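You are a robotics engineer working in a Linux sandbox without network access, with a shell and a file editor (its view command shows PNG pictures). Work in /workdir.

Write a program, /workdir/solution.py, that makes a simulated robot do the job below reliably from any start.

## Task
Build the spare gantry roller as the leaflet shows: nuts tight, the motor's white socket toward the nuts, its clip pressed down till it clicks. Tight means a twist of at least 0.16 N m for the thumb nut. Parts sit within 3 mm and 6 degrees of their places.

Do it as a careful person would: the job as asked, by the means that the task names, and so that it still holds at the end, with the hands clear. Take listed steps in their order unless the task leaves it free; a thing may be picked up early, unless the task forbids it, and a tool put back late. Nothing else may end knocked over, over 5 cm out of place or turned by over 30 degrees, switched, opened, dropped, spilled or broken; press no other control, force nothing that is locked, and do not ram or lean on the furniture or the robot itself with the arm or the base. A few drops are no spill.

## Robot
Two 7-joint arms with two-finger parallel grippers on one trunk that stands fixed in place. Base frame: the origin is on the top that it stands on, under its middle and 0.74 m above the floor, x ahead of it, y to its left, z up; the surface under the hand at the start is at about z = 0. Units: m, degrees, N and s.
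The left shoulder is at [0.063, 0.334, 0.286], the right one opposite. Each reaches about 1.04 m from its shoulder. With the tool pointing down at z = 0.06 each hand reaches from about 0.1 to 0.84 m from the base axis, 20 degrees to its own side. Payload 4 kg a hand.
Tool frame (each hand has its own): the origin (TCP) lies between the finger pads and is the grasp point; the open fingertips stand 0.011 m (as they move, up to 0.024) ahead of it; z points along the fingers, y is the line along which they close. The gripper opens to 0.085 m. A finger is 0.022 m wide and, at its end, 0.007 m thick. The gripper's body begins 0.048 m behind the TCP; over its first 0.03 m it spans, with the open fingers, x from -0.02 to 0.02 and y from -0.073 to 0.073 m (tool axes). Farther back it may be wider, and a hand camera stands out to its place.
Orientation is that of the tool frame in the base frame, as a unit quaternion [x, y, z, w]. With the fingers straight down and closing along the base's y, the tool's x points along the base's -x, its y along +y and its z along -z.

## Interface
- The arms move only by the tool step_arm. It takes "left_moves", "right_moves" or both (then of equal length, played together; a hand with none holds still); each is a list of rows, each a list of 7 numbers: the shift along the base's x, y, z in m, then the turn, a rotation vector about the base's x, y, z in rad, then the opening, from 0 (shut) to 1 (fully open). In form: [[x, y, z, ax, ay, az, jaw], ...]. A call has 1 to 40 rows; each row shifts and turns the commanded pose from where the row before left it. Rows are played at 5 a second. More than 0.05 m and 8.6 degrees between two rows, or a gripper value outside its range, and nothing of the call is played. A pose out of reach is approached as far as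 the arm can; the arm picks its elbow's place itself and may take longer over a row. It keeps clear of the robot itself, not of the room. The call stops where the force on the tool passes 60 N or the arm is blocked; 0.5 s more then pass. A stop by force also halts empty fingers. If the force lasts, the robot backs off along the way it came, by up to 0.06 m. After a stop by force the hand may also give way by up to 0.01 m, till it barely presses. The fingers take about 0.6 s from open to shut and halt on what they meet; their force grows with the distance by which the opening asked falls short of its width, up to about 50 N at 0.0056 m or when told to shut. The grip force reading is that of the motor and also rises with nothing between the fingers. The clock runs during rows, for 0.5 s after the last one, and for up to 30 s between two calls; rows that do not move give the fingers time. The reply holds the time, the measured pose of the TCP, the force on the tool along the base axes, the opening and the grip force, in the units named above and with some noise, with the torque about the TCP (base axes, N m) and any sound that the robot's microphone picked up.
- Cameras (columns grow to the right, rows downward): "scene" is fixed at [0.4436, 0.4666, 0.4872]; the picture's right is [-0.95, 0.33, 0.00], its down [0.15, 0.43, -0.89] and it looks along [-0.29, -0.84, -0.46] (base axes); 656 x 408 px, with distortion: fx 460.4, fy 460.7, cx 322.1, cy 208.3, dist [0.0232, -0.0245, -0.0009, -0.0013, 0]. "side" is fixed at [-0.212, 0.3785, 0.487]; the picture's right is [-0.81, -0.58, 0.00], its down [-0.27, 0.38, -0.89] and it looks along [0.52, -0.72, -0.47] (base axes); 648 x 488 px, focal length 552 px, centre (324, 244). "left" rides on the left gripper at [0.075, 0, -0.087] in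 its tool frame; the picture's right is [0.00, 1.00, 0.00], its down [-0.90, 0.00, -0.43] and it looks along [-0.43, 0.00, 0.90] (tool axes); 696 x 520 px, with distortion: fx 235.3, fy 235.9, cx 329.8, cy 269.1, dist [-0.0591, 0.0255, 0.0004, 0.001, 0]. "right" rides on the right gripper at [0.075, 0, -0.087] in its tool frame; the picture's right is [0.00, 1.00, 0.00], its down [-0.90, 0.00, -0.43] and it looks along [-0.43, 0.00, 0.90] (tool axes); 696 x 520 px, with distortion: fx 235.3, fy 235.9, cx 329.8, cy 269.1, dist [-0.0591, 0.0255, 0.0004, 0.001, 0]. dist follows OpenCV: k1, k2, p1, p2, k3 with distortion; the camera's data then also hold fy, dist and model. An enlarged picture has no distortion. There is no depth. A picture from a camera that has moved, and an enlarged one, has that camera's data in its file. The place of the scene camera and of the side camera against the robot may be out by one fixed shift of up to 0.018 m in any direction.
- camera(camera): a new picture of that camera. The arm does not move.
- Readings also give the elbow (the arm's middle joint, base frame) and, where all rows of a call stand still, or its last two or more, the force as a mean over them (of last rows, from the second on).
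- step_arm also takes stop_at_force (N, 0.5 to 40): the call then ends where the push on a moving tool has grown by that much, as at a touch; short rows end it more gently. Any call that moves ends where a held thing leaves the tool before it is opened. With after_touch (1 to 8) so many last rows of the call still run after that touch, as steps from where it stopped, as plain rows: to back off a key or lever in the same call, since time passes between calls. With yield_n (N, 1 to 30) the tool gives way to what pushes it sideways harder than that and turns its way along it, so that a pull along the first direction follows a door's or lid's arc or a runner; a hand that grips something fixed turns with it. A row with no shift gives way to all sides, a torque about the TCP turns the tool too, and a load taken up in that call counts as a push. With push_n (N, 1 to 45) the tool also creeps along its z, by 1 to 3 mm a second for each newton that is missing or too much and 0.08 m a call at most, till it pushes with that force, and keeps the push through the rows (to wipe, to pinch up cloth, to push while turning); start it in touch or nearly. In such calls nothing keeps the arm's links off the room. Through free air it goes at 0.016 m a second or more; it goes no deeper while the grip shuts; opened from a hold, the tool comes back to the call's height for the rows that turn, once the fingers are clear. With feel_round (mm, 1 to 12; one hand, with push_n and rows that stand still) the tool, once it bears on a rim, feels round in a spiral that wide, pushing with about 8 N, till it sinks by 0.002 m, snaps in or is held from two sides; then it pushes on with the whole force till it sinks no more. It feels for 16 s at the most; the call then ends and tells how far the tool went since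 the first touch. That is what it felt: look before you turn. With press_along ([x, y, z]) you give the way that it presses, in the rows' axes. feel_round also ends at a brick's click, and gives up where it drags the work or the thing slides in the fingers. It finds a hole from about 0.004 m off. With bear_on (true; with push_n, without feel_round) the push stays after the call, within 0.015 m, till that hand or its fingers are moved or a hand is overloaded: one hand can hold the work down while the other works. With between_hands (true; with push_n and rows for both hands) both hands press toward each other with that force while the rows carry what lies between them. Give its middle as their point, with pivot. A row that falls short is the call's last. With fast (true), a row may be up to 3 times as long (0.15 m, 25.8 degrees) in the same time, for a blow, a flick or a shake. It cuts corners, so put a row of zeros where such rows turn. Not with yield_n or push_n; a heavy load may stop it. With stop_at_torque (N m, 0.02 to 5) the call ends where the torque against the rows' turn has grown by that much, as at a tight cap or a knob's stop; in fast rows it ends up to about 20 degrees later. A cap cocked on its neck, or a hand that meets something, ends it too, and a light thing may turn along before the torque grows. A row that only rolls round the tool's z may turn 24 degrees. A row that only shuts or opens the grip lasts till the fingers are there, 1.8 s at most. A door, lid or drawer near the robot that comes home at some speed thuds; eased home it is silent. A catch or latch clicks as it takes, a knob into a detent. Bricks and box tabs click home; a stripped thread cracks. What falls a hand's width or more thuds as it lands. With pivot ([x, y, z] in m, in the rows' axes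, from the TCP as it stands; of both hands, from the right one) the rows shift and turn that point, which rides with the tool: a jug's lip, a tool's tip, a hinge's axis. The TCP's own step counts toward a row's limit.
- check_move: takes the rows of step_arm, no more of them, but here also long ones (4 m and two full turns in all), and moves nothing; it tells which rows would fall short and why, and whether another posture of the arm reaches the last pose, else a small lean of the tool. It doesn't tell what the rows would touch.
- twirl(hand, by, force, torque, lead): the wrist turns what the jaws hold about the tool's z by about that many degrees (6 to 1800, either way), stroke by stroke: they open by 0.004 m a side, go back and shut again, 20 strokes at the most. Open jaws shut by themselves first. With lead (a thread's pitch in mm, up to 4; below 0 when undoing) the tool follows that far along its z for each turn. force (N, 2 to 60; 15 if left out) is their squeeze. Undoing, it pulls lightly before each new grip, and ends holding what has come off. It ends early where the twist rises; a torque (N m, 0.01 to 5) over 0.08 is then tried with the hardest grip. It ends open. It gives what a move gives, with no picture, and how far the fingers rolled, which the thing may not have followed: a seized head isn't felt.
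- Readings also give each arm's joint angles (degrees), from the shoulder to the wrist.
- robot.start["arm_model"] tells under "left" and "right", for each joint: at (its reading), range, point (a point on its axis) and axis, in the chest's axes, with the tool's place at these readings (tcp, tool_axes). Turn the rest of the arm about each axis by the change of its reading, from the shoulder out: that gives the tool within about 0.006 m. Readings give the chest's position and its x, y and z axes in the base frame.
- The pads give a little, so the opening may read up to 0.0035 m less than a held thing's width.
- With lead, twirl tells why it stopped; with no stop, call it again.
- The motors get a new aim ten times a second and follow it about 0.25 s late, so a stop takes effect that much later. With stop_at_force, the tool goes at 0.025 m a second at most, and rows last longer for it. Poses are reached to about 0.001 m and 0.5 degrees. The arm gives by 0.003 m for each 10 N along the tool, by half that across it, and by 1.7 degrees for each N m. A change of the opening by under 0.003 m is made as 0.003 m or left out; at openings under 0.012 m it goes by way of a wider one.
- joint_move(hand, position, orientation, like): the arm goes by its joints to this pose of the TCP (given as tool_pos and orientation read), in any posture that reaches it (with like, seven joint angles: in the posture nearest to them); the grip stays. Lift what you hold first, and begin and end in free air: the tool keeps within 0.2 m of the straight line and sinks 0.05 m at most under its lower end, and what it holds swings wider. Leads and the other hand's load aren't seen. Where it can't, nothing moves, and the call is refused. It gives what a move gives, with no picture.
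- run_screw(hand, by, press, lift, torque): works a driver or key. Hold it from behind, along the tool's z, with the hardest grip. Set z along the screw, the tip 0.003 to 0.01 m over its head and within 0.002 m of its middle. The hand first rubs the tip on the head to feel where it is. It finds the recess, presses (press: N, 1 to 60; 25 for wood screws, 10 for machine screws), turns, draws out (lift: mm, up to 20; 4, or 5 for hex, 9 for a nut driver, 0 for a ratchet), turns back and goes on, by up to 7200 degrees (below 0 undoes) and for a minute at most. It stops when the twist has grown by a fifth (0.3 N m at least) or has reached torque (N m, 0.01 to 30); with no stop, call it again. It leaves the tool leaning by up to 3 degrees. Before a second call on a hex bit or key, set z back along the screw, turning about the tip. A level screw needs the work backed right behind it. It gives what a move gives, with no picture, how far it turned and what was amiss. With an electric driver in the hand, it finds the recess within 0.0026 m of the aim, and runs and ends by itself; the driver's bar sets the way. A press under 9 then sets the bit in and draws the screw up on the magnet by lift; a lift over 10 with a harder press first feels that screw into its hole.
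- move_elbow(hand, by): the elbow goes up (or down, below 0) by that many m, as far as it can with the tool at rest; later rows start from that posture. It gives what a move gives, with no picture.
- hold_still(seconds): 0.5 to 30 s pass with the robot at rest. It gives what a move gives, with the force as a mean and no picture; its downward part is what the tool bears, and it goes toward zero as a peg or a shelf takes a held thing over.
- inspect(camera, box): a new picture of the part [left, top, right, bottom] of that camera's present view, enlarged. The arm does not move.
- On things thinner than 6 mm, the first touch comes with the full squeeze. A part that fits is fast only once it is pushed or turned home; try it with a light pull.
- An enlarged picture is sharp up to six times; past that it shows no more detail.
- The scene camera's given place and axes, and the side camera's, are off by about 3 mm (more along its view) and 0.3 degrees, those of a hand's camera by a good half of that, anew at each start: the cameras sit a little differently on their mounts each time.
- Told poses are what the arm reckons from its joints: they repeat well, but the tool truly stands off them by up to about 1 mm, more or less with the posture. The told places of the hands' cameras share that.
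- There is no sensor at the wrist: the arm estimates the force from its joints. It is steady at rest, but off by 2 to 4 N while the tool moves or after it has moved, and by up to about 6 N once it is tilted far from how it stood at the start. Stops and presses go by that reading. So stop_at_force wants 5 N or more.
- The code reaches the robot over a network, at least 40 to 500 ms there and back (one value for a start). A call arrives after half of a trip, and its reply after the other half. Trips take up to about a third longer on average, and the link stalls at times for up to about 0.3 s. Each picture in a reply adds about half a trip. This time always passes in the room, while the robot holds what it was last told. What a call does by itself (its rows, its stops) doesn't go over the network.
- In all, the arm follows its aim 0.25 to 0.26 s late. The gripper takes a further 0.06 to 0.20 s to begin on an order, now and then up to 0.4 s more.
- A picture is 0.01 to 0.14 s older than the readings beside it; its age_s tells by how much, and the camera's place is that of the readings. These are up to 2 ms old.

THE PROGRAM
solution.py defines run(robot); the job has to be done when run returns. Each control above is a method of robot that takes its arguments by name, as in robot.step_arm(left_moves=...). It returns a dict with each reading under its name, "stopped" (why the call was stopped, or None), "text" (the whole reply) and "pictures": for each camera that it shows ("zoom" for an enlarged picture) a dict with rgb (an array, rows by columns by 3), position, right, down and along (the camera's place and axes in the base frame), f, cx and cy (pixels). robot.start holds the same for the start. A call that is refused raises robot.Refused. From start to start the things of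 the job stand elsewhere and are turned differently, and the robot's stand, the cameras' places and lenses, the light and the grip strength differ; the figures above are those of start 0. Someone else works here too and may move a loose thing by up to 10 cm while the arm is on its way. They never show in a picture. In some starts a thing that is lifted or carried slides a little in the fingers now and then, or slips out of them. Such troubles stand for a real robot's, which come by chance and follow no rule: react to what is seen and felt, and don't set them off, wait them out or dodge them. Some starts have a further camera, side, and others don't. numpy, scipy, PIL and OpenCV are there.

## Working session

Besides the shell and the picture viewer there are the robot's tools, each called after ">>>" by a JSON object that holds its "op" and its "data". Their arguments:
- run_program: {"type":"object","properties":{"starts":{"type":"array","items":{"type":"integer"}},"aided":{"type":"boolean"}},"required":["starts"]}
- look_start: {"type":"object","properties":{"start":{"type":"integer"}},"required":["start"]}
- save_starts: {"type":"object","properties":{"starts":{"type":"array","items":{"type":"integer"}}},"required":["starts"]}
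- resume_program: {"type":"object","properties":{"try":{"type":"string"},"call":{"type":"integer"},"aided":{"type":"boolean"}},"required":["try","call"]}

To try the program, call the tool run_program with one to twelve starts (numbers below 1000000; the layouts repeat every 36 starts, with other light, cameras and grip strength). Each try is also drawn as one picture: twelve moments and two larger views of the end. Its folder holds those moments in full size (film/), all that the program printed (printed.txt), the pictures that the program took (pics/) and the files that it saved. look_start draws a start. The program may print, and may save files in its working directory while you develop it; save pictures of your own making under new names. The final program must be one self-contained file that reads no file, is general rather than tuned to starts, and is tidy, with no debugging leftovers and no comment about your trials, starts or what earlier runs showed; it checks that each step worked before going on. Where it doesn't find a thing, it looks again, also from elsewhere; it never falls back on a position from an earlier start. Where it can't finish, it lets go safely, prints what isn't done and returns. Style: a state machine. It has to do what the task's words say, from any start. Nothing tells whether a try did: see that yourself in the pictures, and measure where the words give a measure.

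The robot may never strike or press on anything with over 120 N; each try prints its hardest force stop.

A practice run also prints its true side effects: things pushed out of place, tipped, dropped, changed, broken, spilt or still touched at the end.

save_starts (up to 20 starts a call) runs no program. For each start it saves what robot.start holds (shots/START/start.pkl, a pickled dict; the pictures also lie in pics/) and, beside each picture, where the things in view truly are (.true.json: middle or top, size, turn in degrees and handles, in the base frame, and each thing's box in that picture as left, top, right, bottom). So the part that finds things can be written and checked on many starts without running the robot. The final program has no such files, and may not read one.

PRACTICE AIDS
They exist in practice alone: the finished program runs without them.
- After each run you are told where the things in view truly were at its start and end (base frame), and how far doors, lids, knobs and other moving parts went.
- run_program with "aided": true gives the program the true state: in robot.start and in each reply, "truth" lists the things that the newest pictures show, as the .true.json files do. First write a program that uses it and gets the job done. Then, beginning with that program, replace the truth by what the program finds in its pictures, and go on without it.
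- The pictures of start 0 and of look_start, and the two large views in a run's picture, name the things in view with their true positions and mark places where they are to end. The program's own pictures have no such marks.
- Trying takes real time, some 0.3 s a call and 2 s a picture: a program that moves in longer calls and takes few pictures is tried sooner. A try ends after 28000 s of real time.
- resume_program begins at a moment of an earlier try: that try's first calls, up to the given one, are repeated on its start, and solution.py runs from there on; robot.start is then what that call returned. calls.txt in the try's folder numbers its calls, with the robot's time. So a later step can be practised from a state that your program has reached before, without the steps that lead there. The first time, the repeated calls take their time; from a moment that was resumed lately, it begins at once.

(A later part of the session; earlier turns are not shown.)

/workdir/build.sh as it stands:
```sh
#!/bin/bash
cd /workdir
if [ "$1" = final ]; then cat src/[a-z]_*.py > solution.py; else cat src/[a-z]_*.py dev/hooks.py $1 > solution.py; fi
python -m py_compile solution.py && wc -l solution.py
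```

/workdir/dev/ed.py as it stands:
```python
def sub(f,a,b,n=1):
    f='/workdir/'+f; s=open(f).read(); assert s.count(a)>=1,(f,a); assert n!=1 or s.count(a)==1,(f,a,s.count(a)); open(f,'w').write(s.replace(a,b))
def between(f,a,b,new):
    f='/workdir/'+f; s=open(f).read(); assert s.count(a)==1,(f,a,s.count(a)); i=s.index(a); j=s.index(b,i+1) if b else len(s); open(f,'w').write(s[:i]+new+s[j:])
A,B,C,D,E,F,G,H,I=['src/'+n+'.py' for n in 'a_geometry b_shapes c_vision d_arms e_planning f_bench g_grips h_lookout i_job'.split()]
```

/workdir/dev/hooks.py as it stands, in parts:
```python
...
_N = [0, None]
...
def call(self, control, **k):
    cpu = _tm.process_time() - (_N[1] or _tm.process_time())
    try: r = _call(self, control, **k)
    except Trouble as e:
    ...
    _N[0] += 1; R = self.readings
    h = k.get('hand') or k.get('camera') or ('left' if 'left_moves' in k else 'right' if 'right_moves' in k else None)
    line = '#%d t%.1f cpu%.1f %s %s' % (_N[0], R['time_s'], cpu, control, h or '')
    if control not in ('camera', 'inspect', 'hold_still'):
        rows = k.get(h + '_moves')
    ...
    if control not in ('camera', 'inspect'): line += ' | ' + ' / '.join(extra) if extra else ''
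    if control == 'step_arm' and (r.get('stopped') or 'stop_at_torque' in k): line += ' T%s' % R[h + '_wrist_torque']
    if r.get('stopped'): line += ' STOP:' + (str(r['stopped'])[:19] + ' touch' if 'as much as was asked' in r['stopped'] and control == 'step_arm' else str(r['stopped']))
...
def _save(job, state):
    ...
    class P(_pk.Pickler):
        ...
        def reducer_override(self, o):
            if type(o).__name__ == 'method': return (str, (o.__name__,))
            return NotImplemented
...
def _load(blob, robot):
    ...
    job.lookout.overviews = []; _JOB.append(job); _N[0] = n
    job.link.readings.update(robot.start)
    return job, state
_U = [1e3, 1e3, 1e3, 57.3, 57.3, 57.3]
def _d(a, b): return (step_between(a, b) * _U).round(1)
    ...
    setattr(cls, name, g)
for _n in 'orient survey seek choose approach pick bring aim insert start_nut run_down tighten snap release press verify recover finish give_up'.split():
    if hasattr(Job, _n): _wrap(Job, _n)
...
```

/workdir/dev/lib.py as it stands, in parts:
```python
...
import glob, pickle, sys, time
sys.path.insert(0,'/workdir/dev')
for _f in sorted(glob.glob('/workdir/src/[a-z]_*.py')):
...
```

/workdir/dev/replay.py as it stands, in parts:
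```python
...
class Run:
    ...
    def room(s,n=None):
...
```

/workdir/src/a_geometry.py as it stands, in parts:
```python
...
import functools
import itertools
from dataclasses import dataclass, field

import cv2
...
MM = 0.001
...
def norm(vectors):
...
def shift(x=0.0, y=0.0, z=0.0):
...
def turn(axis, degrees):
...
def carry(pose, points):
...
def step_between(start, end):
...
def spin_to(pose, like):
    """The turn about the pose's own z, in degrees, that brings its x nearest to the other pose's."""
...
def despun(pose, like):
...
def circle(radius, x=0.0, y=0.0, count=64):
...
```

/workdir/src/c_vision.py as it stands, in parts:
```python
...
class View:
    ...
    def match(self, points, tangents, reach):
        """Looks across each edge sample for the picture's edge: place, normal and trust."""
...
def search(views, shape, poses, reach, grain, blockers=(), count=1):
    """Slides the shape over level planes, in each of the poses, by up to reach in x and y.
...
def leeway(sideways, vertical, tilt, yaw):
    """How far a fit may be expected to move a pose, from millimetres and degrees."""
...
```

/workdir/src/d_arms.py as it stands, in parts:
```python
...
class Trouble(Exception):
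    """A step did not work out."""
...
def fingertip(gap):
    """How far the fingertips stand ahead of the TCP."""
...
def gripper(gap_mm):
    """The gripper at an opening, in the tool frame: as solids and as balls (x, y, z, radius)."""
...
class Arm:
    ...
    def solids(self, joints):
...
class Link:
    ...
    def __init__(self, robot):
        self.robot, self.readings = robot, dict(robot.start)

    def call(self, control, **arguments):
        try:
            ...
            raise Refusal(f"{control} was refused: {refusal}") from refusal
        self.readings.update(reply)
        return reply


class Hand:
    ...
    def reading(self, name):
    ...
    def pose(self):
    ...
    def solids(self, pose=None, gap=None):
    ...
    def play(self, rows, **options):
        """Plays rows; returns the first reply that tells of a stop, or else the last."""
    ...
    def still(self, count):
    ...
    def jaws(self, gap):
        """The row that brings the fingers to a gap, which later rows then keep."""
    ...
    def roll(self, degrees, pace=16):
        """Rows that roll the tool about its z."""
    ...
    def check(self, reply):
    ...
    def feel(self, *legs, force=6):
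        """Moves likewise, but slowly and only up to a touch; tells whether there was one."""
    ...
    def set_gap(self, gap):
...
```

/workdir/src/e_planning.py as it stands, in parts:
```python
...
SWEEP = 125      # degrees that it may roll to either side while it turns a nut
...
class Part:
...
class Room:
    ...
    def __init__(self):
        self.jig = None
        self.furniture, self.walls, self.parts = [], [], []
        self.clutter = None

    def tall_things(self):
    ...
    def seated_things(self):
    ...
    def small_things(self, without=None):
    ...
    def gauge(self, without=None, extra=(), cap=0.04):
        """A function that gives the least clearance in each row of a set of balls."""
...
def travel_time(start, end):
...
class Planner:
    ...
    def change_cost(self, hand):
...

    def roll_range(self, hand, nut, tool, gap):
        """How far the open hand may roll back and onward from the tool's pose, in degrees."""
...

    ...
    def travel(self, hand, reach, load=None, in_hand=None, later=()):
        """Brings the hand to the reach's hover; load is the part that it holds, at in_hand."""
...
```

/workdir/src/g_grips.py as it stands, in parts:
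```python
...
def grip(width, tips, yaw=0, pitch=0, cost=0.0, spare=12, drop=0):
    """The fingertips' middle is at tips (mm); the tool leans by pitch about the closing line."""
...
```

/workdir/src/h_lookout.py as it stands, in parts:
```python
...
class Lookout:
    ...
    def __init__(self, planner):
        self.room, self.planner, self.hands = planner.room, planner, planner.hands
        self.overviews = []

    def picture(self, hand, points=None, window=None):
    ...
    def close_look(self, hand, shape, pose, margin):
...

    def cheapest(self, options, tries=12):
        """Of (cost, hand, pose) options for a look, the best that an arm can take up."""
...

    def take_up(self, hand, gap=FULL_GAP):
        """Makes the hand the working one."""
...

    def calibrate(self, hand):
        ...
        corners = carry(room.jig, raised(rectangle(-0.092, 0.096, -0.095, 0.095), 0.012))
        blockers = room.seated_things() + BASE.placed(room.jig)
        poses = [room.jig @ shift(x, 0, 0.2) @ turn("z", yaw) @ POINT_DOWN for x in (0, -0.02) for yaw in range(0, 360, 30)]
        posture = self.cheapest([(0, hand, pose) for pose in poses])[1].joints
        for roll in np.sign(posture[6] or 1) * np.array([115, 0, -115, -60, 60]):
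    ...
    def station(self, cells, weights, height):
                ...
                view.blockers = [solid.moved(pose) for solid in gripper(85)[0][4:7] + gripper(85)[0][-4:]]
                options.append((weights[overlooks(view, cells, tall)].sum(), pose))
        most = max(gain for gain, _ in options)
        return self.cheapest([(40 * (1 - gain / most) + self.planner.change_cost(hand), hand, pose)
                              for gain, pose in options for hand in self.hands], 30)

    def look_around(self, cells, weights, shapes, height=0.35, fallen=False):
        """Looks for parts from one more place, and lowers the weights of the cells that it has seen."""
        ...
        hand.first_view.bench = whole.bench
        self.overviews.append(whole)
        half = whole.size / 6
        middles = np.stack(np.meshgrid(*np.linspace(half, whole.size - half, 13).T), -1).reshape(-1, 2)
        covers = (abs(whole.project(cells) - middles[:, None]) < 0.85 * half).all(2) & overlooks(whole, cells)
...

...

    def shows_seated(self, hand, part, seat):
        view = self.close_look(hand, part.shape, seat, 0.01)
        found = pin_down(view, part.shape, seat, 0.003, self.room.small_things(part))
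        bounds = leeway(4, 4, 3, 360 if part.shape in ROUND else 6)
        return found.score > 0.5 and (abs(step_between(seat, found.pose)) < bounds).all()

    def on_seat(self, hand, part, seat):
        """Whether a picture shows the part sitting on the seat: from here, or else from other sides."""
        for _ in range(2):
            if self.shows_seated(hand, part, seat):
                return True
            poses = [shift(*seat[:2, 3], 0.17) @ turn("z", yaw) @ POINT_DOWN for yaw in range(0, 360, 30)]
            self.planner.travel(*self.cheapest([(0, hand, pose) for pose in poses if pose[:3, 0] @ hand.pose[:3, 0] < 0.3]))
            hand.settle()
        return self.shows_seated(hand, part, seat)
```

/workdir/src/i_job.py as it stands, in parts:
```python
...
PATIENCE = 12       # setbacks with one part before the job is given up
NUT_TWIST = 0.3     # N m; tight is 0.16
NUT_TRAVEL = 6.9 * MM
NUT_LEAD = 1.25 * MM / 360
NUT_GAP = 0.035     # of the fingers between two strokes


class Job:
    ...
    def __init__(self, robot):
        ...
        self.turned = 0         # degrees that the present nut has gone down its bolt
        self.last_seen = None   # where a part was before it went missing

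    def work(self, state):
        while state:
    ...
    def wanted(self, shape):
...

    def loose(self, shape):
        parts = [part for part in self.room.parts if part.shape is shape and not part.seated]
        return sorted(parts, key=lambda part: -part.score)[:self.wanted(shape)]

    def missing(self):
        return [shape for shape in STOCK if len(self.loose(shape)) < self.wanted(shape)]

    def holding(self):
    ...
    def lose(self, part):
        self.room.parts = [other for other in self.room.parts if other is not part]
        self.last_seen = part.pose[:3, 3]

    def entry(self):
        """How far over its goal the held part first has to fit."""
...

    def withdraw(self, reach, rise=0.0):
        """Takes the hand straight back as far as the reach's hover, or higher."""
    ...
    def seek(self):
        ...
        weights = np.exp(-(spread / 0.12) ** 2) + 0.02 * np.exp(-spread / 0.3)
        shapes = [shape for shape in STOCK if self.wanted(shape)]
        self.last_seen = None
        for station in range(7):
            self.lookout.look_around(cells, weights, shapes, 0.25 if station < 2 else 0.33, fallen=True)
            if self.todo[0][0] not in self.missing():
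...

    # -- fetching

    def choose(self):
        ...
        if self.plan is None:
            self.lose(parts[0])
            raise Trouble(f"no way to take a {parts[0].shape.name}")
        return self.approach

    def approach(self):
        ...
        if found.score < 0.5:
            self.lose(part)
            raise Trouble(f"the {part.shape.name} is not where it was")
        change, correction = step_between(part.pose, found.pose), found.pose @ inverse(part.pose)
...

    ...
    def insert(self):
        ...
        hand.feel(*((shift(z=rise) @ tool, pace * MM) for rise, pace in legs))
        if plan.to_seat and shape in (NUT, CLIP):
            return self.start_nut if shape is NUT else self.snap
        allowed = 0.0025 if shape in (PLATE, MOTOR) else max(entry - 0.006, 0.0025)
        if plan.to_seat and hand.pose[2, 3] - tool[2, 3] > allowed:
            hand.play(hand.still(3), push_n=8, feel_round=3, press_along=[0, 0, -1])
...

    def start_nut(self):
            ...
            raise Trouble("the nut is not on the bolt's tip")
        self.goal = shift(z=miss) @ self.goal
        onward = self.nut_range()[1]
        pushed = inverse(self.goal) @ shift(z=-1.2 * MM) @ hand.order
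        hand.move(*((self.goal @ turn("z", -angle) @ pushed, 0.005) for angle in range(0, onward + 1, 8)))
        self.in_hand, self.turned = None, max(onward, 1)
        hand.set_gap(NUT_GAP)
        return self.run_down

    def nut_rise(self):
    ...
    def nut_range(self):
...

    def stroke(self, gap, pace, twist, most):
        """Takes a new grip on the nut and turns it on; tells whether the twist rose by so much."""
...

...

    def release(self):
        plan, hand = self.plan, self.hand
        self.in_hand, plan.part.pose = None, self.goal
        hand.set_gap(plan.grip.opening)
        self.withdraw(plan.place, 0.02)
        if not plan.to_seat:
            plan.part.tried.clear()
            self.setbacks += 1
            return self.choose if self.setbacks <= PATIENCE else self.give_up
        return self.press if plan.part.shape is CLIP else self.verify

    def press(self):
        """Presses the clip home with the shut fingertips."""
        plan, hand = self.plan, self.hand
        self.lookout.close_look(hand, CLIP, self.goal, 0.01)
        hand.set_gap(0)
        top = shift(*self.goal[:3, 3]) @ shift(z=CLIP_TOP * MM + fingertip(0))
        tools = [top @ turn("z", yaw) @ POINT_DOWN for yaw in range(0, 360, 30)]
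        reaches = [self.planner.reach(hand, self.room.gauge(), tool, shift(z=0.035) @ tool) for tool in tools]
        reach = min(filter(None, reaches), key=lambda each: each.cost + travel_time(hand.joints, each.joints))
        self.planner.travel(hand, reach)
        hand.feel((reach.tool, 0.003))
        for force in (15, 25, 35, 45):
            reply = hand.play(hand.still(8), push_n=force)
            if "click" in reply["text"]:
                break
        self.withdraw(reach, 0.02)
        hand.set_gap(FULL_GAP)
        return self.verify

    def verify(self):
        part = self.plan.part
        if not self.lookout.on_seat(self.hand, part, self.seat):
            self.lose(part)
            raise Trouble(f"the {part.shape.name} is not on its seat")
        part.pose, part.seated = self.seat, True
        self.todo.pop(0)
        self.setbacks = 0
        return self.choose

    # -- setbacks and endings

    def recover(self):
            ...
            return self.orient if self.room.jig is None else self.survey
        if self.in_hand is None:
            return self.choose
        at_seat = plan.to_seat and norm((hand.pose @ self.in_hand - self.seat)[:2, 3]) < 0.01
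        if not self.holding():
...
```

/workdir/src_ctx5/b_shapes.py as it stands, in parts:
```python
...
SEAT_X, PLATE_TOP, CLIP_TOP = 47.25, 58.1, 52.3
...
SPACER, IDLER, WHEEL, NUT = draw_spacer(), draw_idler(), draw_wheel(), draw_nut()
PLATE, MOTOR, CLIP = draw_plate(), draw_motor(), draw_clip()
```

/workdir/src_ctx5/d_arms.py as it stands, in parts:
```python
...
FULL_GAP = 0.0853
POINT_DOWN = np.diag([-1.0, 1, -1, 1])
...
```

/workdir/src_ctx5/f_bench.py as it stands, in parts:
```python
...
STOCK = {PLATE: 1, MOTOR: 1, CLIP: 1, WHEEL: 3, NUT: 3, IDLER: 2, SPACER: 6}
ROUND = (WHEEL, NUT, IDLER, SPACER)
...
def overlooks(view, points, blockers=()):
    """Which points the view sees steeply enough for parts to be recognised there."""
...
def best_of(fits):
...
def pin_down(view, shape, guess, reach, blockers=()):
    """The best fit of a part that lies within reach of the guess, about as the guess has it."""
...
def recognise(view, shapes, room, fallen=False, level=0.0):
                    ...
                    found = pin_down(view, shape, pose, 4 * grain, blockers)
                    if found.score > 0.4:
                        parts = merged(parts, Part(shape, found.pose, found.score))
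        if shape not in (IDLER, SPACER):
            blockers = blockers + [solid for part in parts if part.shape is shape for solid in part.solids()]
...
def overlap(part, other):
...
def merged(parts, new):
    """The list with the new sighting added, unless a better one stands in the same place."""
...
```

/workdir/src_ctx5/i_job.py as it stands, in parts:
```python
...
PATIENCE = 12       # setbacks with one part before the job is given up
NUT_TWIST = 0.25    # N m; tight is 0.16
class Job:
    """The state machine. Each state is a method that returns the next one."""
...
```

View /workdir/view/a.png

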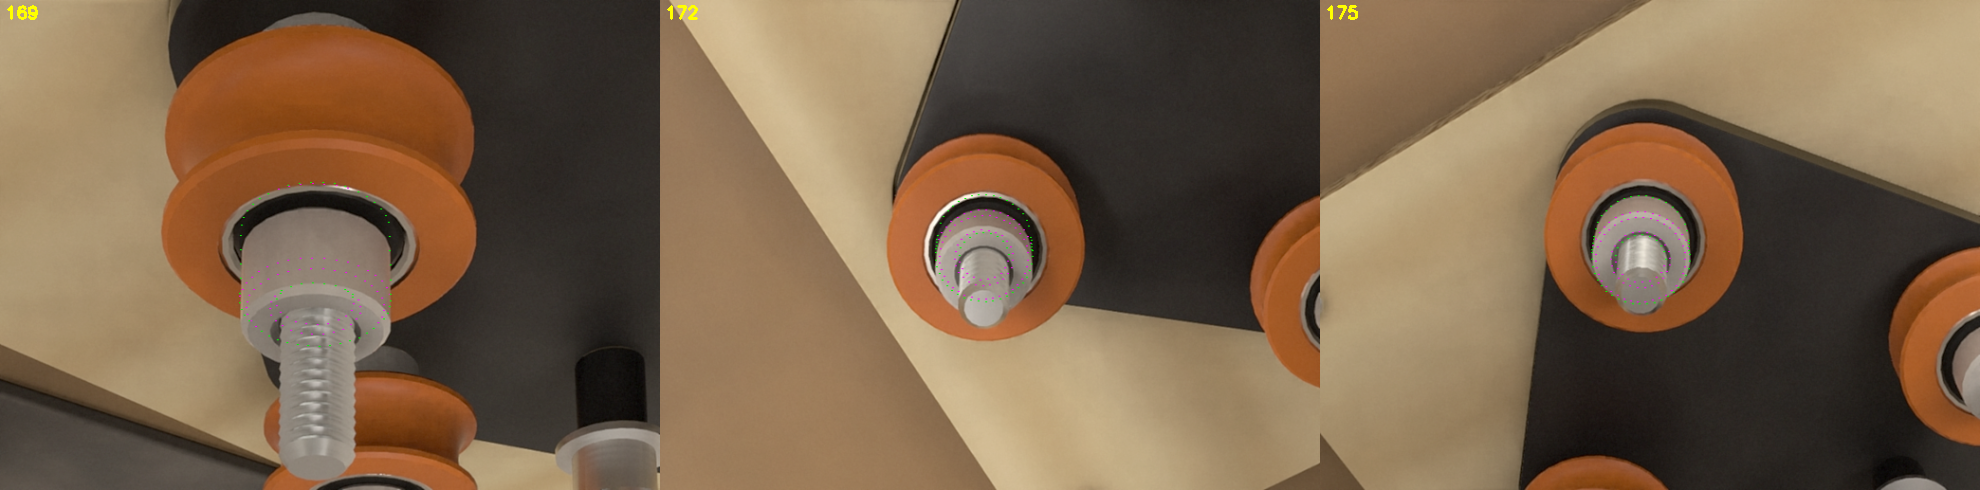

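```bash
cd /workdir && cp -r src src_ctx6 && cat > /tmp/e1.py <<'E'
import sys; sys.path.insert(0,'/workdir/dev')
from ed import *
# ---- link: sounds
sub(D,'''        self.robot, self.readings = robot, dict(robot.start)
''','''        self.robot, self.readings = robot, dict(robot.start)
        self.clicked = False    # whether a catch has been heard to take
''')
sub(D,'''        self.readings.update(reply)
        return reply
''','''        self.readings.update(reply)
        self.clicked |= bool(re.search("heard:.*(snap|click)", reply["text"]))
        return reply
''')
sub(A,'import itertools\n','import itertools\nimport re\n')
# ---- lookout
between(H,'    def shows_seated(','    def on_seat(','''    def shows_seated(self, hand, part, seat):
        view, blockers = self.close_look(hand, part.shape, seat, 0.01), self.room.small_things(part)
        starts = [(seat, 0.003)] + [(shift(*offset * MM) @ seat, 0.001) for offset in circle(2, count=6)]
        fits = (pin_down(view, part.shape, start, reach, blockers) for start, reach in starts)
        bounds = leeway(4, 4, 3, 360 if part.shape in ROUND else 6)
        return any(found.score > 0.5 and (abs(step_between(seat, found.pose)) < bounds).all() for found in fits)

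    def on_bolt(self, hand, nut, seat):
        """How far over its seat the nut shows on the bolt, or None."""
        view, blockers = self.close_look(hand, NUT, seat, 0.015), self.room.small_things(nut)
        found = best_of(pin_down(view, NUT, shift(z=rise * MM) @ seat, 0.002, blockers) for rise in range(0, 10, 2))
        return (found.pose - seat)[2, 3] if found.score > 0.5 and norm((found.pose - seat)[:2, 3]) < 0.004 else None

''')
sub(H,'''        self.overviews = []
''','''        self.overviews, self.stations = [], []
''')
sub(H,'''                options.append((weights[overlooks(view, cells, tall)].sum(), pose))
''','''                repeats = sum(norm(view.eye - eye) < 0.08 for eye in self.stations[-6:])
                options.append((weights[overlooks(view, cells, tall)].sum() / (1 + repeats), pose))
''')
sub(H,'''        self.overviews.append(whole)
''','''        self.overviews.append(whole)
        self.stations.append(whole.eye)
''')
# ---- bench
sub(F,'''    blockers = room.seated_things()
    barred''','''    blockers = [solid for part in room.parts if part.seated or part.shape not in shapes for solid in part.solids()]
    barred''')
sub(F,'''                    if found.score > 0.4:
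                        parts = merged(parts, Part(shape, found.pose, found.score))
''','''                    part = Part(shape, found.pose, found.score)
                    part.score -= 0.15 * sum(ghost.shape is shape and overlap(ghost, part) for ghost in room.ghosts)
                    if part.score > 0.4:
                        parts = merged(parts, part)
''')
sub(E,'''        self.furniture, self.walls, self.parts = [], [], []
''','''        self.furniture, self.walls, self.parts = [], [], []
        self.ghosts = []    # sightings that came to nothing
''')
# ---- job
sub(I,'''NUT_TWIST = 0.3     # N m; tight is 0.16
NUT_TRAVEL = 6.9 * MM
NUT_LEAD = 1.25 * MM / 360
NUT_GAP = 0.035     # of the fingers between two strokes
''','''NUT_TWIST = 0.25    # N m that must be felt; tight is 0.16
NUT_TRAVEL = 6.9 * MM
NUT_LEAD = 1.25 * MM / 360
NUT_GAP = 0.035     # of the fingers between two strokes
''')
sub(I,'''        self.last_seen = None   # where a part was before it went missing
''','''        self.last_seen = None   # where a part was before it went missing
        self.unfinished = None  # the state that goes on with a part that is on the jig already
''')
sub(I,'''    def loose(self, shape):
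        parts = [part for part in self.room.parts if part.shape is shape and not part.seated]
        return sorted(parts, key=lambda part: -part.score)[:self.wanted(shape)]

    def missing(self):
        return [shape for shape in STOCK if len(self.loose(shape)) < self.wanted(shape)]
''','''    def loose(self, shape):
        parts = [part for part in self.room.parts if part.shape is shape and not part.seated]
        return sorted(parts, key=lambda part: -part.score)[:self.wanted(shape)]

    def missing(self, least_score=0.0):
        return [shape for shape in STOCK if sum(part.score > least_score for part in self.loose(shape)) < self.wanted(shape)]
''')
sub(I,'''        self.last_seen = part.pose[:3, 3]
''','''        self.last_seen, self.unfinished = part.pose[:3, 3], None
''')
between(I,'''        shapes = [shape for shape in STOCK if self.wanted(shape)]
''','    # -- fetching','''        shape, self.last_seen = self.todo[0][0], None
        for station in range(7):
            self.lookout.look_around(cells, weights, {shape: 1, **dict.fromkeys(self.missing())}, 0.25 if station < 2 else 0.33, True)
            if shape not in self.missing(0.62 - 0.05 * station):
                return self.choose
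        raise Trouble(f"a {shape.name} is not to be seen")

''')
sub(I,'''{shape: 1, **dict.fromkeys(self.missing())}, 0.25 if station < 2 else 0.33, True)''','''shapes, 0.25 if station < 2 else 0.33, fallen=True)''')
sub(I,'''        shape, self.last_seen = self.todo[0][0], None
''','''        shape, self.last_seen = self.todo[0][0], None
        shapes = [each for each in STOCK if each is shape or each in self.missing()]
''')
sub(I,'''            self.lose(parts[0])
            raise Trouble(f"no way''','''            self.doubt(parts[0])
            raise Trouble(f"no way''')
sub(I,'''            self.lose(part)
            raise Trouble(f"the {part.shape.name} is not where it was")''','''            self.doubt(part)
            raise Trouble(f"the {part.shape.name} is not where it was")''')
sub(I,'''    def entry(self):''','''    def doubt(self, part):
        self.room.ghosts.append(part)
        self.lose(part)

    def entry(self):''')
between(I,'''        if plan.to_seat and shape in (NUT, CLIP):''','''        if plan.to_seat and hand.pose[2, 3] - tool[2, 3] > allowed''','''        if plan.to_seat and shape is NUT:
            return self.start_nut
        allowed = {PLATE: 0.0025, MOTOR: 0.0025, CLIP: 0.005}.get(shape, max(entry - 0.006, 0.0025))
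''')
sub(I,'''        self.in_hand, self.turned = None, max(onward, 1)
''','''        self.in_hand, self.turned, self.unfinished = None, onward, self.revisit
''')
between(I,'    def stroke(','    def release(','''    def stroke(self, gap, most, steps):
        """Takes a new grip on the nut and turns it on, the last of the way in these steps.

        Tells whether the fingers rode over its lobes, as they do once it stands fast, and the greatest twist.
        """
        hand = self.hand
        back, onward = self.nut_range()
        angle = min(onward - back, most)
        if angle <= sum(steps):
            raise Trouble("no room to turn the nut")
        middle = shift(z=self.nut_rise()) @ self.goal @ self.plan.grip.pose
        start = middle @ turn("z", onward - angle)
        hand.check(hand.play(hand.roll(onward - angle - spin_to(middle, hand.order))
                             + hand.rows(despun(hand.order, start), start, 0.005)))
        rows = hand.jaws(gap) + hand.rows(start, shift(z=-angle * NUT_LEAD) @ start, 0.005)
        gaps, twists = [], []
        for step in (angle - sum(steps), *steps):
            hand.check(hand.play(rows + hand.roll(step)))
            rows, self.turned = [], self.turned + step
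            gaps.append(hand.gap)
            twists.append(hand.reading("wrist_torque")[2])
        hand.set_gap(NUT_GAP)
        if abs(gaps[-1] - self.plan.grip.width) > 1.8 * MM:
            raise Trouble("the fingers lost the nut")
        return np.ptp(gaps) > 0.45 * MM, max(twists)

    def run_down(self):
        """Spins the nut down in a light grip, which slips before it can do harm."""
        share = self.turned * NUT_LEAD / NUT_TRAVEL
        if share > 1.3:
            raise Trouble("the nut does not come down")
        fast, _ = self.stroke(0.0255, 2 * SWEEP, (12, 12) if share > 0.75 else ())
        return self.tighten if fast else self.run_down

    def tighten(self):
        """Turns the nut in a firm grip, and if need be in the hardest, until it withstands the twist."""
        for gap in (0.0235, 0, 0):
            fast, twist = self.stroke(gap, 48, (6,) * 7)
            if not fast:
                return self.run_down
            if twist > NUT_TWIST:
                self.hand.set_gap(self.plan.grip.opening)
                self.withdraw(self.plan.place, 0.02)
                return self.verify
        raise Trouble("the nut does not come tight")

    def revisit(self):
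        """Backs off a nut that is on its bolt, sees how far down it is, and comes to it again."""
        plan, hand = self.plan, self.hand
        hand.set_gap(plan.grip.opening)
        self.withdraw(plan.place, 0.02)
        self.planner.travel(hand, plan.place)
        rise = self.lookout.on_bolt(hand, plan.part, self.goal)
        if rise is None:
            self.lose(plan.part)
            raise Trouble("the nut is off its bolt")
        self.turned = (NUT_TRAVEL - np.clip(rise, 0, NUT_TRAVEL)) / NUT_LEAD
        tool = shift(z=self.nut_rise()) @ self.goal @ plan.grip.pose
        if hand.feel((shift(z=0.02) @ tool, 0.005), (tool, 0.003)):
            raise Trouble("the fingers met something")
        hand.set_gap(NUT_GAP)
        return self.run_down

''')
between(I,'    def release(','    # -- setbacks','''    def release(self):
        plan, hand = self.plan, self.hand
        self.in_hand, plan.part.pose = None, self.goal
        if plan.to_seat:
            self.unfinished = self.press if plan.part.shape is CLIP else self.verify
        hand.set_gap(plan.grip.opening)
        self.withdraw(plan.place, 0.02)
        if plan.to_seat:
            return self.unfinished
        plan.part.tried.clear()
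        self.setbacks += 1
        return self.choose if self.setbacks <= PATIENCE else self.give_up

    def press(self):
        """Presses on the clip with the shut fingertips, harder and harder, until it is heard to click."""
        top = shift(*self.goal[:3, 3]) @ shift(z=CLIP_TOP * MM + fingertip(0))
        tools = [top @ turn("z", yaw) @ POINT_DOWN for yaw in range(0, 360, 30)]
        hand, reach = self.planner.quickest([(self.planner.change_cost(hand), hand, tool) for tool in tools for hand in self.hands], 0.04)
        self.lookout.take_up(hand, 0)
        self.planner.travel(hand, reach)
        try:
            hand.feel((reach.tool, 0.003))
            for force in (15, 25, 35, 45):
                if not self.link.clicked and hand.pose[2, 3] - reach.tool[2, 3] < 0.007:
                    hand.play(hand.still(8), push_n=force)
        finally:
            self.withdraw(reach, 0.02)
        hand.set_gap(FULL_GAP)
        return self.verify

    def verify(self):
        part = self.plan.part
        if not self.lookout.on_seat(self.hand, part, self.seat):
            if part.shape is not NUT:
                self.lose(part)
            raise Trouble(f"the {part.shape.name} is not on its seat")
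        if part.shape is CLIP and not self.link.clicked:
            raise Trouble("the clip has not clicked")
        part.pose, part.seated = self.seat, True
        self.todo.pop(0)
        self.setbacks, self.unfinished, self.link.clicked = 0, None, False
        return self.choose

''')
sub(I,'''        if self.in_hand is None:
            return self.choose
''','''        if self.in_hand is None:
            return self.unfinished or self.choose
''')
# planner.quickest replaces lookout.cheapest
between(H,'    def cheapest(','    def take_up(','')
sub(H,'self.cheapest(','self.planner.quickest(',n=3)
sub(E,'''    def roll_range(''','''    def quickest(self, options, rise=0.0, tries=12):
        """Of (cost, hand, tool) options, the best hand and reach; the tool comes down by rise from a free place."""
        clearance, balls, found = self.room.gauge(), gripper(85)[1], []
        for cost, hand, tool in sorted(options, key=lambda option: option[0]):
            hover = shift(z=rise) @ tool
            if clearance(carry(hover, balls[None, :, :3]), balls[:, 3])[0] > 0.02:
                reach = self.reach(hand, clearance, tool, hover, cost + self.dice.uniform(0, 1))
                if reach:
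                    found.append((reach.cost + travel_time(hand.joints, reach.joints), hand, reach))
            if len(found) == tries:
                break
        if not found:
            raise Trouble("no arm can get there")
        return min(found, key=lambda option: option[0])[1:]

    def roll_range(''')
sub(H,'for hand in self.hands], 30)','for hand in self.hands], tries=30)')
E
python /tmp/e1.py && grep -n "quickest" src/*.py | cut -c1-170 && sed -i "s/start_nut run_down tighten snap release/start_nut run_down tighten revisit release/; s/_CHECKPOINTS = .*/_CHECKPOINTS = ('choose', 'aim', 'tighten', 'press', 'seek', 'recover')/" dev/hooks.py && python - <<'E'
import sys; sys.path.insert(0,'/workdir/dev')
from ed import *
sub('dev/hooks.py',"if control == 'step_arm' and (r.get('stopped') or 'stop_at_torque' in k): line += ' T%s' % R[h + '_wrist_torque']","if control == 'step_arm' and (r.get('stopped') or 23 < rows[-1][6] * 85.3 < 26 or 27 < R[h + '_finger_gap'] * 1e3 < 29): line += ' T%s' % R[h + '_wrist_torque']")
sub('dev/hooks.py',"if type(o).__name__ == 'method': return (str, (o.__name__,))","if type(o).__name__ == 'method': return (str, (o.__name__,))")
sub('dev/hooks.py',"    job.link.readings.update(robot.start)\n","    job.link.readings.update(robot.start)\n    if isinstance(getattr(job, 'unfinished', None), str): job.unfinished = getattr(job, job.unfinished)\n")
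E
./build.sh
```

```text
src/e_planning.py:119:    def quickest(self, options, rise=0.0, tries=12):
src/h_lookout.py:35:        posture = self.planner.quickest([(0, hand, pose) for pose in poses])[1].joints
src/h_lookout.py:77:        return self.planner.quickest([(40 * (1 - gain / most) + self.planner.change_cost(hand), hand, pose)
src/h_lookout.py:167:            self.planner.travel(*self.planner.quickest([(0, hand, pose) for pose in poses if pose[:3, 0] @ hand.pose[:3, 0] < 0.3]))
src/i_job.py:335:        hand, reach = self.planner.quickest([(self.planner.change_cost(hand), hand, tool) for tool in tools for hand in self.hands], 0.04)
2311 solution.py
```

```bash
cd /workdir && cat > /tmp/e2.py <<'E'
import sys; sys.path.insert(0,'/workdir/dev')
from ed import *
sub(I,'''                self.hand.set_gap(self.plan.grip.opening)
                self.withdraw(self.plan.place, 0.02)
                return self.verify''','''                self.withdraw(self.plan.place, 0.02)
                return self.verify''')
sub(I,'''        hand.set_gap(plan.grip.opening)
        self.withdraw(plan.place, 0.02)
        self.planner.travel(hand, plan.place)
''','''        hand.set_gap(NUT_GAP)
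        self.withdraw(plan.place, 0.02)
        self.planner.travel(hand, plan.place)
''')
sub(I,'''            raise Trouble("the fingers met something")
        hand.set_gap(NUT_GAP)
''','''            raise Trouble("the fingers met something")
''')
sub(I,'''        self.goal = shift(z=miss) @ self.goal
''','''        self.goal = self.plan.part.pose = shift(z=miss) @ self.goal
''')
sub('dev/hooks.py',"line = '#%d t%.1f cpu%.1f %s %s' % (_N[0], R['time_s'], cpu, control, h or '')","line = '#%d t%.1f r%.0f cpu%.1f %s %s' % (_N[0], R['time_s'], _tm.time() - _T0, cpu, control, h or '')")
E
python /tmp/e2.py; cat > dev/quick.py <<'E'
# only the third nut is run down
_run_down = Job.run_down
def run_down(self):
    if self.wanted(NUT) > 1:
        self.withdraw(self.plan.place, 0.02)
        part = self.plan.part; part.pose, part.seated = shift(z=0.0065) @ self.seat, True
        self.todo.pop(0); self.setbacks, self.unfinished = 0, None
        return self.choose
    return _run_down(self)
Job.run_down = run_down
E
./build.sh dev/quick.py; cat > dev/sum.sh <<'E'
#!/bin/bash
# short account of a run
for r in "$@"; do f=$(ls -d /workdir/runs/$r* | head -1); echo "--- $f"
python3 - $f/log.txt <<'X'
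import sys,re
L=open(sys.argv[1]).read().split('\n'); last=''; out=[]
for l in L:
    if l.startswith('#'): last=' '.join(l.split()[:3])
    if l.startswith('plan'):
        m=re.match(r'plan (\w+) \[(.*?)\] (\w+) pitch (\S+) cost (\S+)',l); out.append('%s %s/%s/p%s/c%.0f%s'%(last.split()[0],m[1],m[3][0],m[4],float(m[5]),' ASIDE' if 'ASIDE' in l else ''))
    elif l.startswith(('TROUBLE','REFUSED','== seek','== give_up','== finish','Traceback','== revisit')) or 'False' in l[:20] or 'heard' in l: out.append('\n'+last+' '+(l[:150] if 'heard' not in l else l[l.index('heard'):][:40])+'\n')
    elif 'feel_round' in l: out.append('(feel)')
    elif l.startswith('held'):
        v=[float(x) for x in re.search(r'\[(.*?)\]',l)[1].split()]; s=float(re.search(r'sup([\d.]+)',l)[1])
        if s<.5 or max(map(abs,v[:3]))>2.5 or abs(v[4])>4: out.append('(%s)'%l[:70])
    elif l.startswith('locate') and float(re.search(r'sup([\d.]+)',l)[1])<.6: out.append('(%s)'%l[:120])
    elif l.startswith('seat') and float(re.search(r'sup([\d.]+)',l)[1])<.45: out.append('(%s)'%l[:70])
print(' '.join(out).replace('\n \n','\n').replace('\n ','\n'),last)
X
done
E
chmod +x dev/sum.sh; dev/sum.sh 019
```

```text
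2319 solution.py
--- /workdir/runs/019_start3Traceback (most recent call last):
  File "<stdin>", line 6, in <module>
IndexError: list index out of range
```

>>> {"op": "run_program", "data": {"starts": [7]}}

```text
start 7: the program ran to its end; ended at 1336 s after 579 calls; force stops 0; side effects: none; picture: runs/022_start7/film.png
truly, at the start (base frame, m): spacer middle [0.43, 0.179, 0.005], turned 158.0 degrees; spacer middle [0.187, 0.11, 0.005], turned 46.0 degrees; grooved wheel middle [0.4, -0.086, 0.007], turned -49.0 degrees; spacer middle [0.236, 0.104, 0.005], turned 83.0 degrees; spacer middle [0.332, 0.25, 0.005], turned -99.0 degrees; grooved wheel middle [0.265, 0.265, 0.007], turned 51.0 degrees; spacer middle [0.192, 0.061, 0.005], turned -88.0 degrees; spacer middle [0.274, 0.083, 0.005], turned -126.0 degrees; grooved wheel middle [0.323, 0.158, 0.007], turned -81.0 degrees; belt idler middle [0.36, 0.296, 0.006], turned -125.0 degrees; belt idler middle [0.154, 0.286, 0.006], turned -124.0 degrees; motor plate middle [0.218, -0.173, 0.021], turned 87.0 degrees; stepper motor middle [0.272, -0.372, 0.024], turned 127.0 degrees; thumb nut middle [0.158, -0.123, 0.009], turned -136.0 degrees; thumb nut middle [0.097, -0.18, 0.009], turned 177.0 degrees; thumb nut middle [0.221, -0.419, 0.009], turned 81.0 degrees
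truly, at the end (base frame, m): spacer middle [0.281, -0.072, 0.045], turned 158.0 degrees; spacer middle [0.282, 0.012, 0.045], turned 39.0 degrees; grooved wheel middle [0.282, 0.012, 0.033], turned -50.0 degrees; spacer middle [0.28, -0.072, 0.021], turned 53.0 degrees; spacer middle [0.23, -0.029, 0.045], turned -94.0 degrees; grooved wheel middle [0.23, -0.029, 0.033], turned 35.0 degrees; spacer middle [0.23, -0.029, 0.021], turned -108.0 degrees; spacer middle [0.282, 0.012, 0.021], turned -127.0 degrees; grooved wheel middle [0.28, -0.072, 0.033], turned -67.0 degrees; belt idler middle [0.308, -0.016, 0.037], turned -145.0 degrees; belt idler middle [0.307, -0.044, 0.037], turned -70.0 degrees; motor plate middle [0.284, -0.03, 0.061], turned -91.0 degrees; stepper motor middle [0.272, -0.372, 0.024], turned 127.0 degrees; thumb nut middle [0.282, 0.012, 0.073], turned -163.0 degrees; thumb nut middle [0.28, -0.072, 0.073], turned 158.0 degrees; thumb nut middle [0.23, -0.029, 0.067], turned 130.0 degrees
choose: no way to take a motor
choose: no way to take a motor
choose: no way to take a motor
choose: no way to take a motor
choose: no way to take a motor
choose: no way to take a motor
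seek: a motor is not to be seen
choose: no way to take a motor
seek: a motor is not to be seen
choose: no way to take a motor
seek: a motor is not to be seen
choose: no way to take a motor
approach: the motor is not where it was
Not done: motor, clip
```

>>> {"op": "run_program", "data": {"starts": [2]}}

```text
start 2: the program ran to its end; ended at 829 s after 338 calls; force stops 0; side effects: none; picture: runs/023_start2/film.png
truly, at the start (base frame, m): spacer middle [0.374, 0.512, 0.005], turned 54.0 degrees; spacer middle [0.211, 0.349, 0.005], turned -10.0 degrees; grooved wheel middle [0.316, 0.394, 0.007], turned -143.0 degrees; spacer middle [0.159, 0.168, 0.005], turned -160.0 degrees; spacer middle [0.208, 0.265, 0.005], turned 23.0 degrees; grooved wheel middle [0.096, 0.223, 0.007], turned -47.0 degrees; spacer middle [0.214, 0.459, 0.005], turned -71.0 degrees; spacer middle [0.107, 0.507, 0.005], turned -39.0 degrees; grooved wheel middle [0.398, 0.399, 0.007], turned 170.0 degrees; belt idler middle [0.253, 0.431, 0.006], turned -110.0 degrees; belt idler middle [0.313, 0.481, 0.006], turned -18.0 degrees; motor plate middle [0.172, -0.055, 0.011], turned -171.0 degrees; stepper motor middle [0.113, 0.087, 0.038], turned 33.0 degrees; thumb nut middle [0.356, -0.108, 0.009], turned 131.0 degrees; thumb nut middle [0.445, -0.161, 0.009], turned -131.0 degrees; thumb nut middle [0.451, -0.089, 0.009], turned 156.0 degrees
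truly, at the end (base frame, m): spacer middle [0.281, 0.212, 0.021], turned 64.0 degrees; spacer middle [0.281, 0.128, 0.021], turned -39.0 degrees; grooved wheel middle [0.281, 0.128, 0.033], turned -153.0 degrees; spacer middle [0.23, 0.171, 0.021], turned -179.0 degrees; spacer middle [0.23, 0.171, 0.045], turned 2.0 degrees; grooved wheel middle [0.281, 0.212, 0.033], turned -62.0 degrees; spacer middle [0.281, 0.212, 0.045], turned -86.0 degrees; spacer middle [0.281, 0.128, 0.045], turned -22.0 degrees; grooved wheel middle [0.23, 0.171, 0.033], turned -179.0 degrees; belt idler middle [0.308, 0.184, 0.037], turned -169.0 degrees; belt idler middle [0.308, 0.156, 0.037], turned -131.0 degrees; motor plate middle [0.284, 0.171, 0.061], turned -90.0 degrees; stepper motor middle [0.326, 0.171, 0.067], turned -90.0 degrees; thumb nut middle [0.282, 0.212, 0.074], turned 125.0 degrees; thumb nut middle [0.23, 0.171, 0.067], turned 131.0 degrees; thumb nut middle [0.281, 0.128, 0.073], turned 111.0 degrees
approach: no clear route for the right arm
approach: no clear route for the right arm
approach: no clear route for the right arm
approach: no clear route for the right arm
approach: no clear route for the right arm
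approach: no clear route for the right arm
approach: no clear route for the right arm
approach: no clear route for the right arm
approach: no clear route for the right arm
The gantry roller is built.
```

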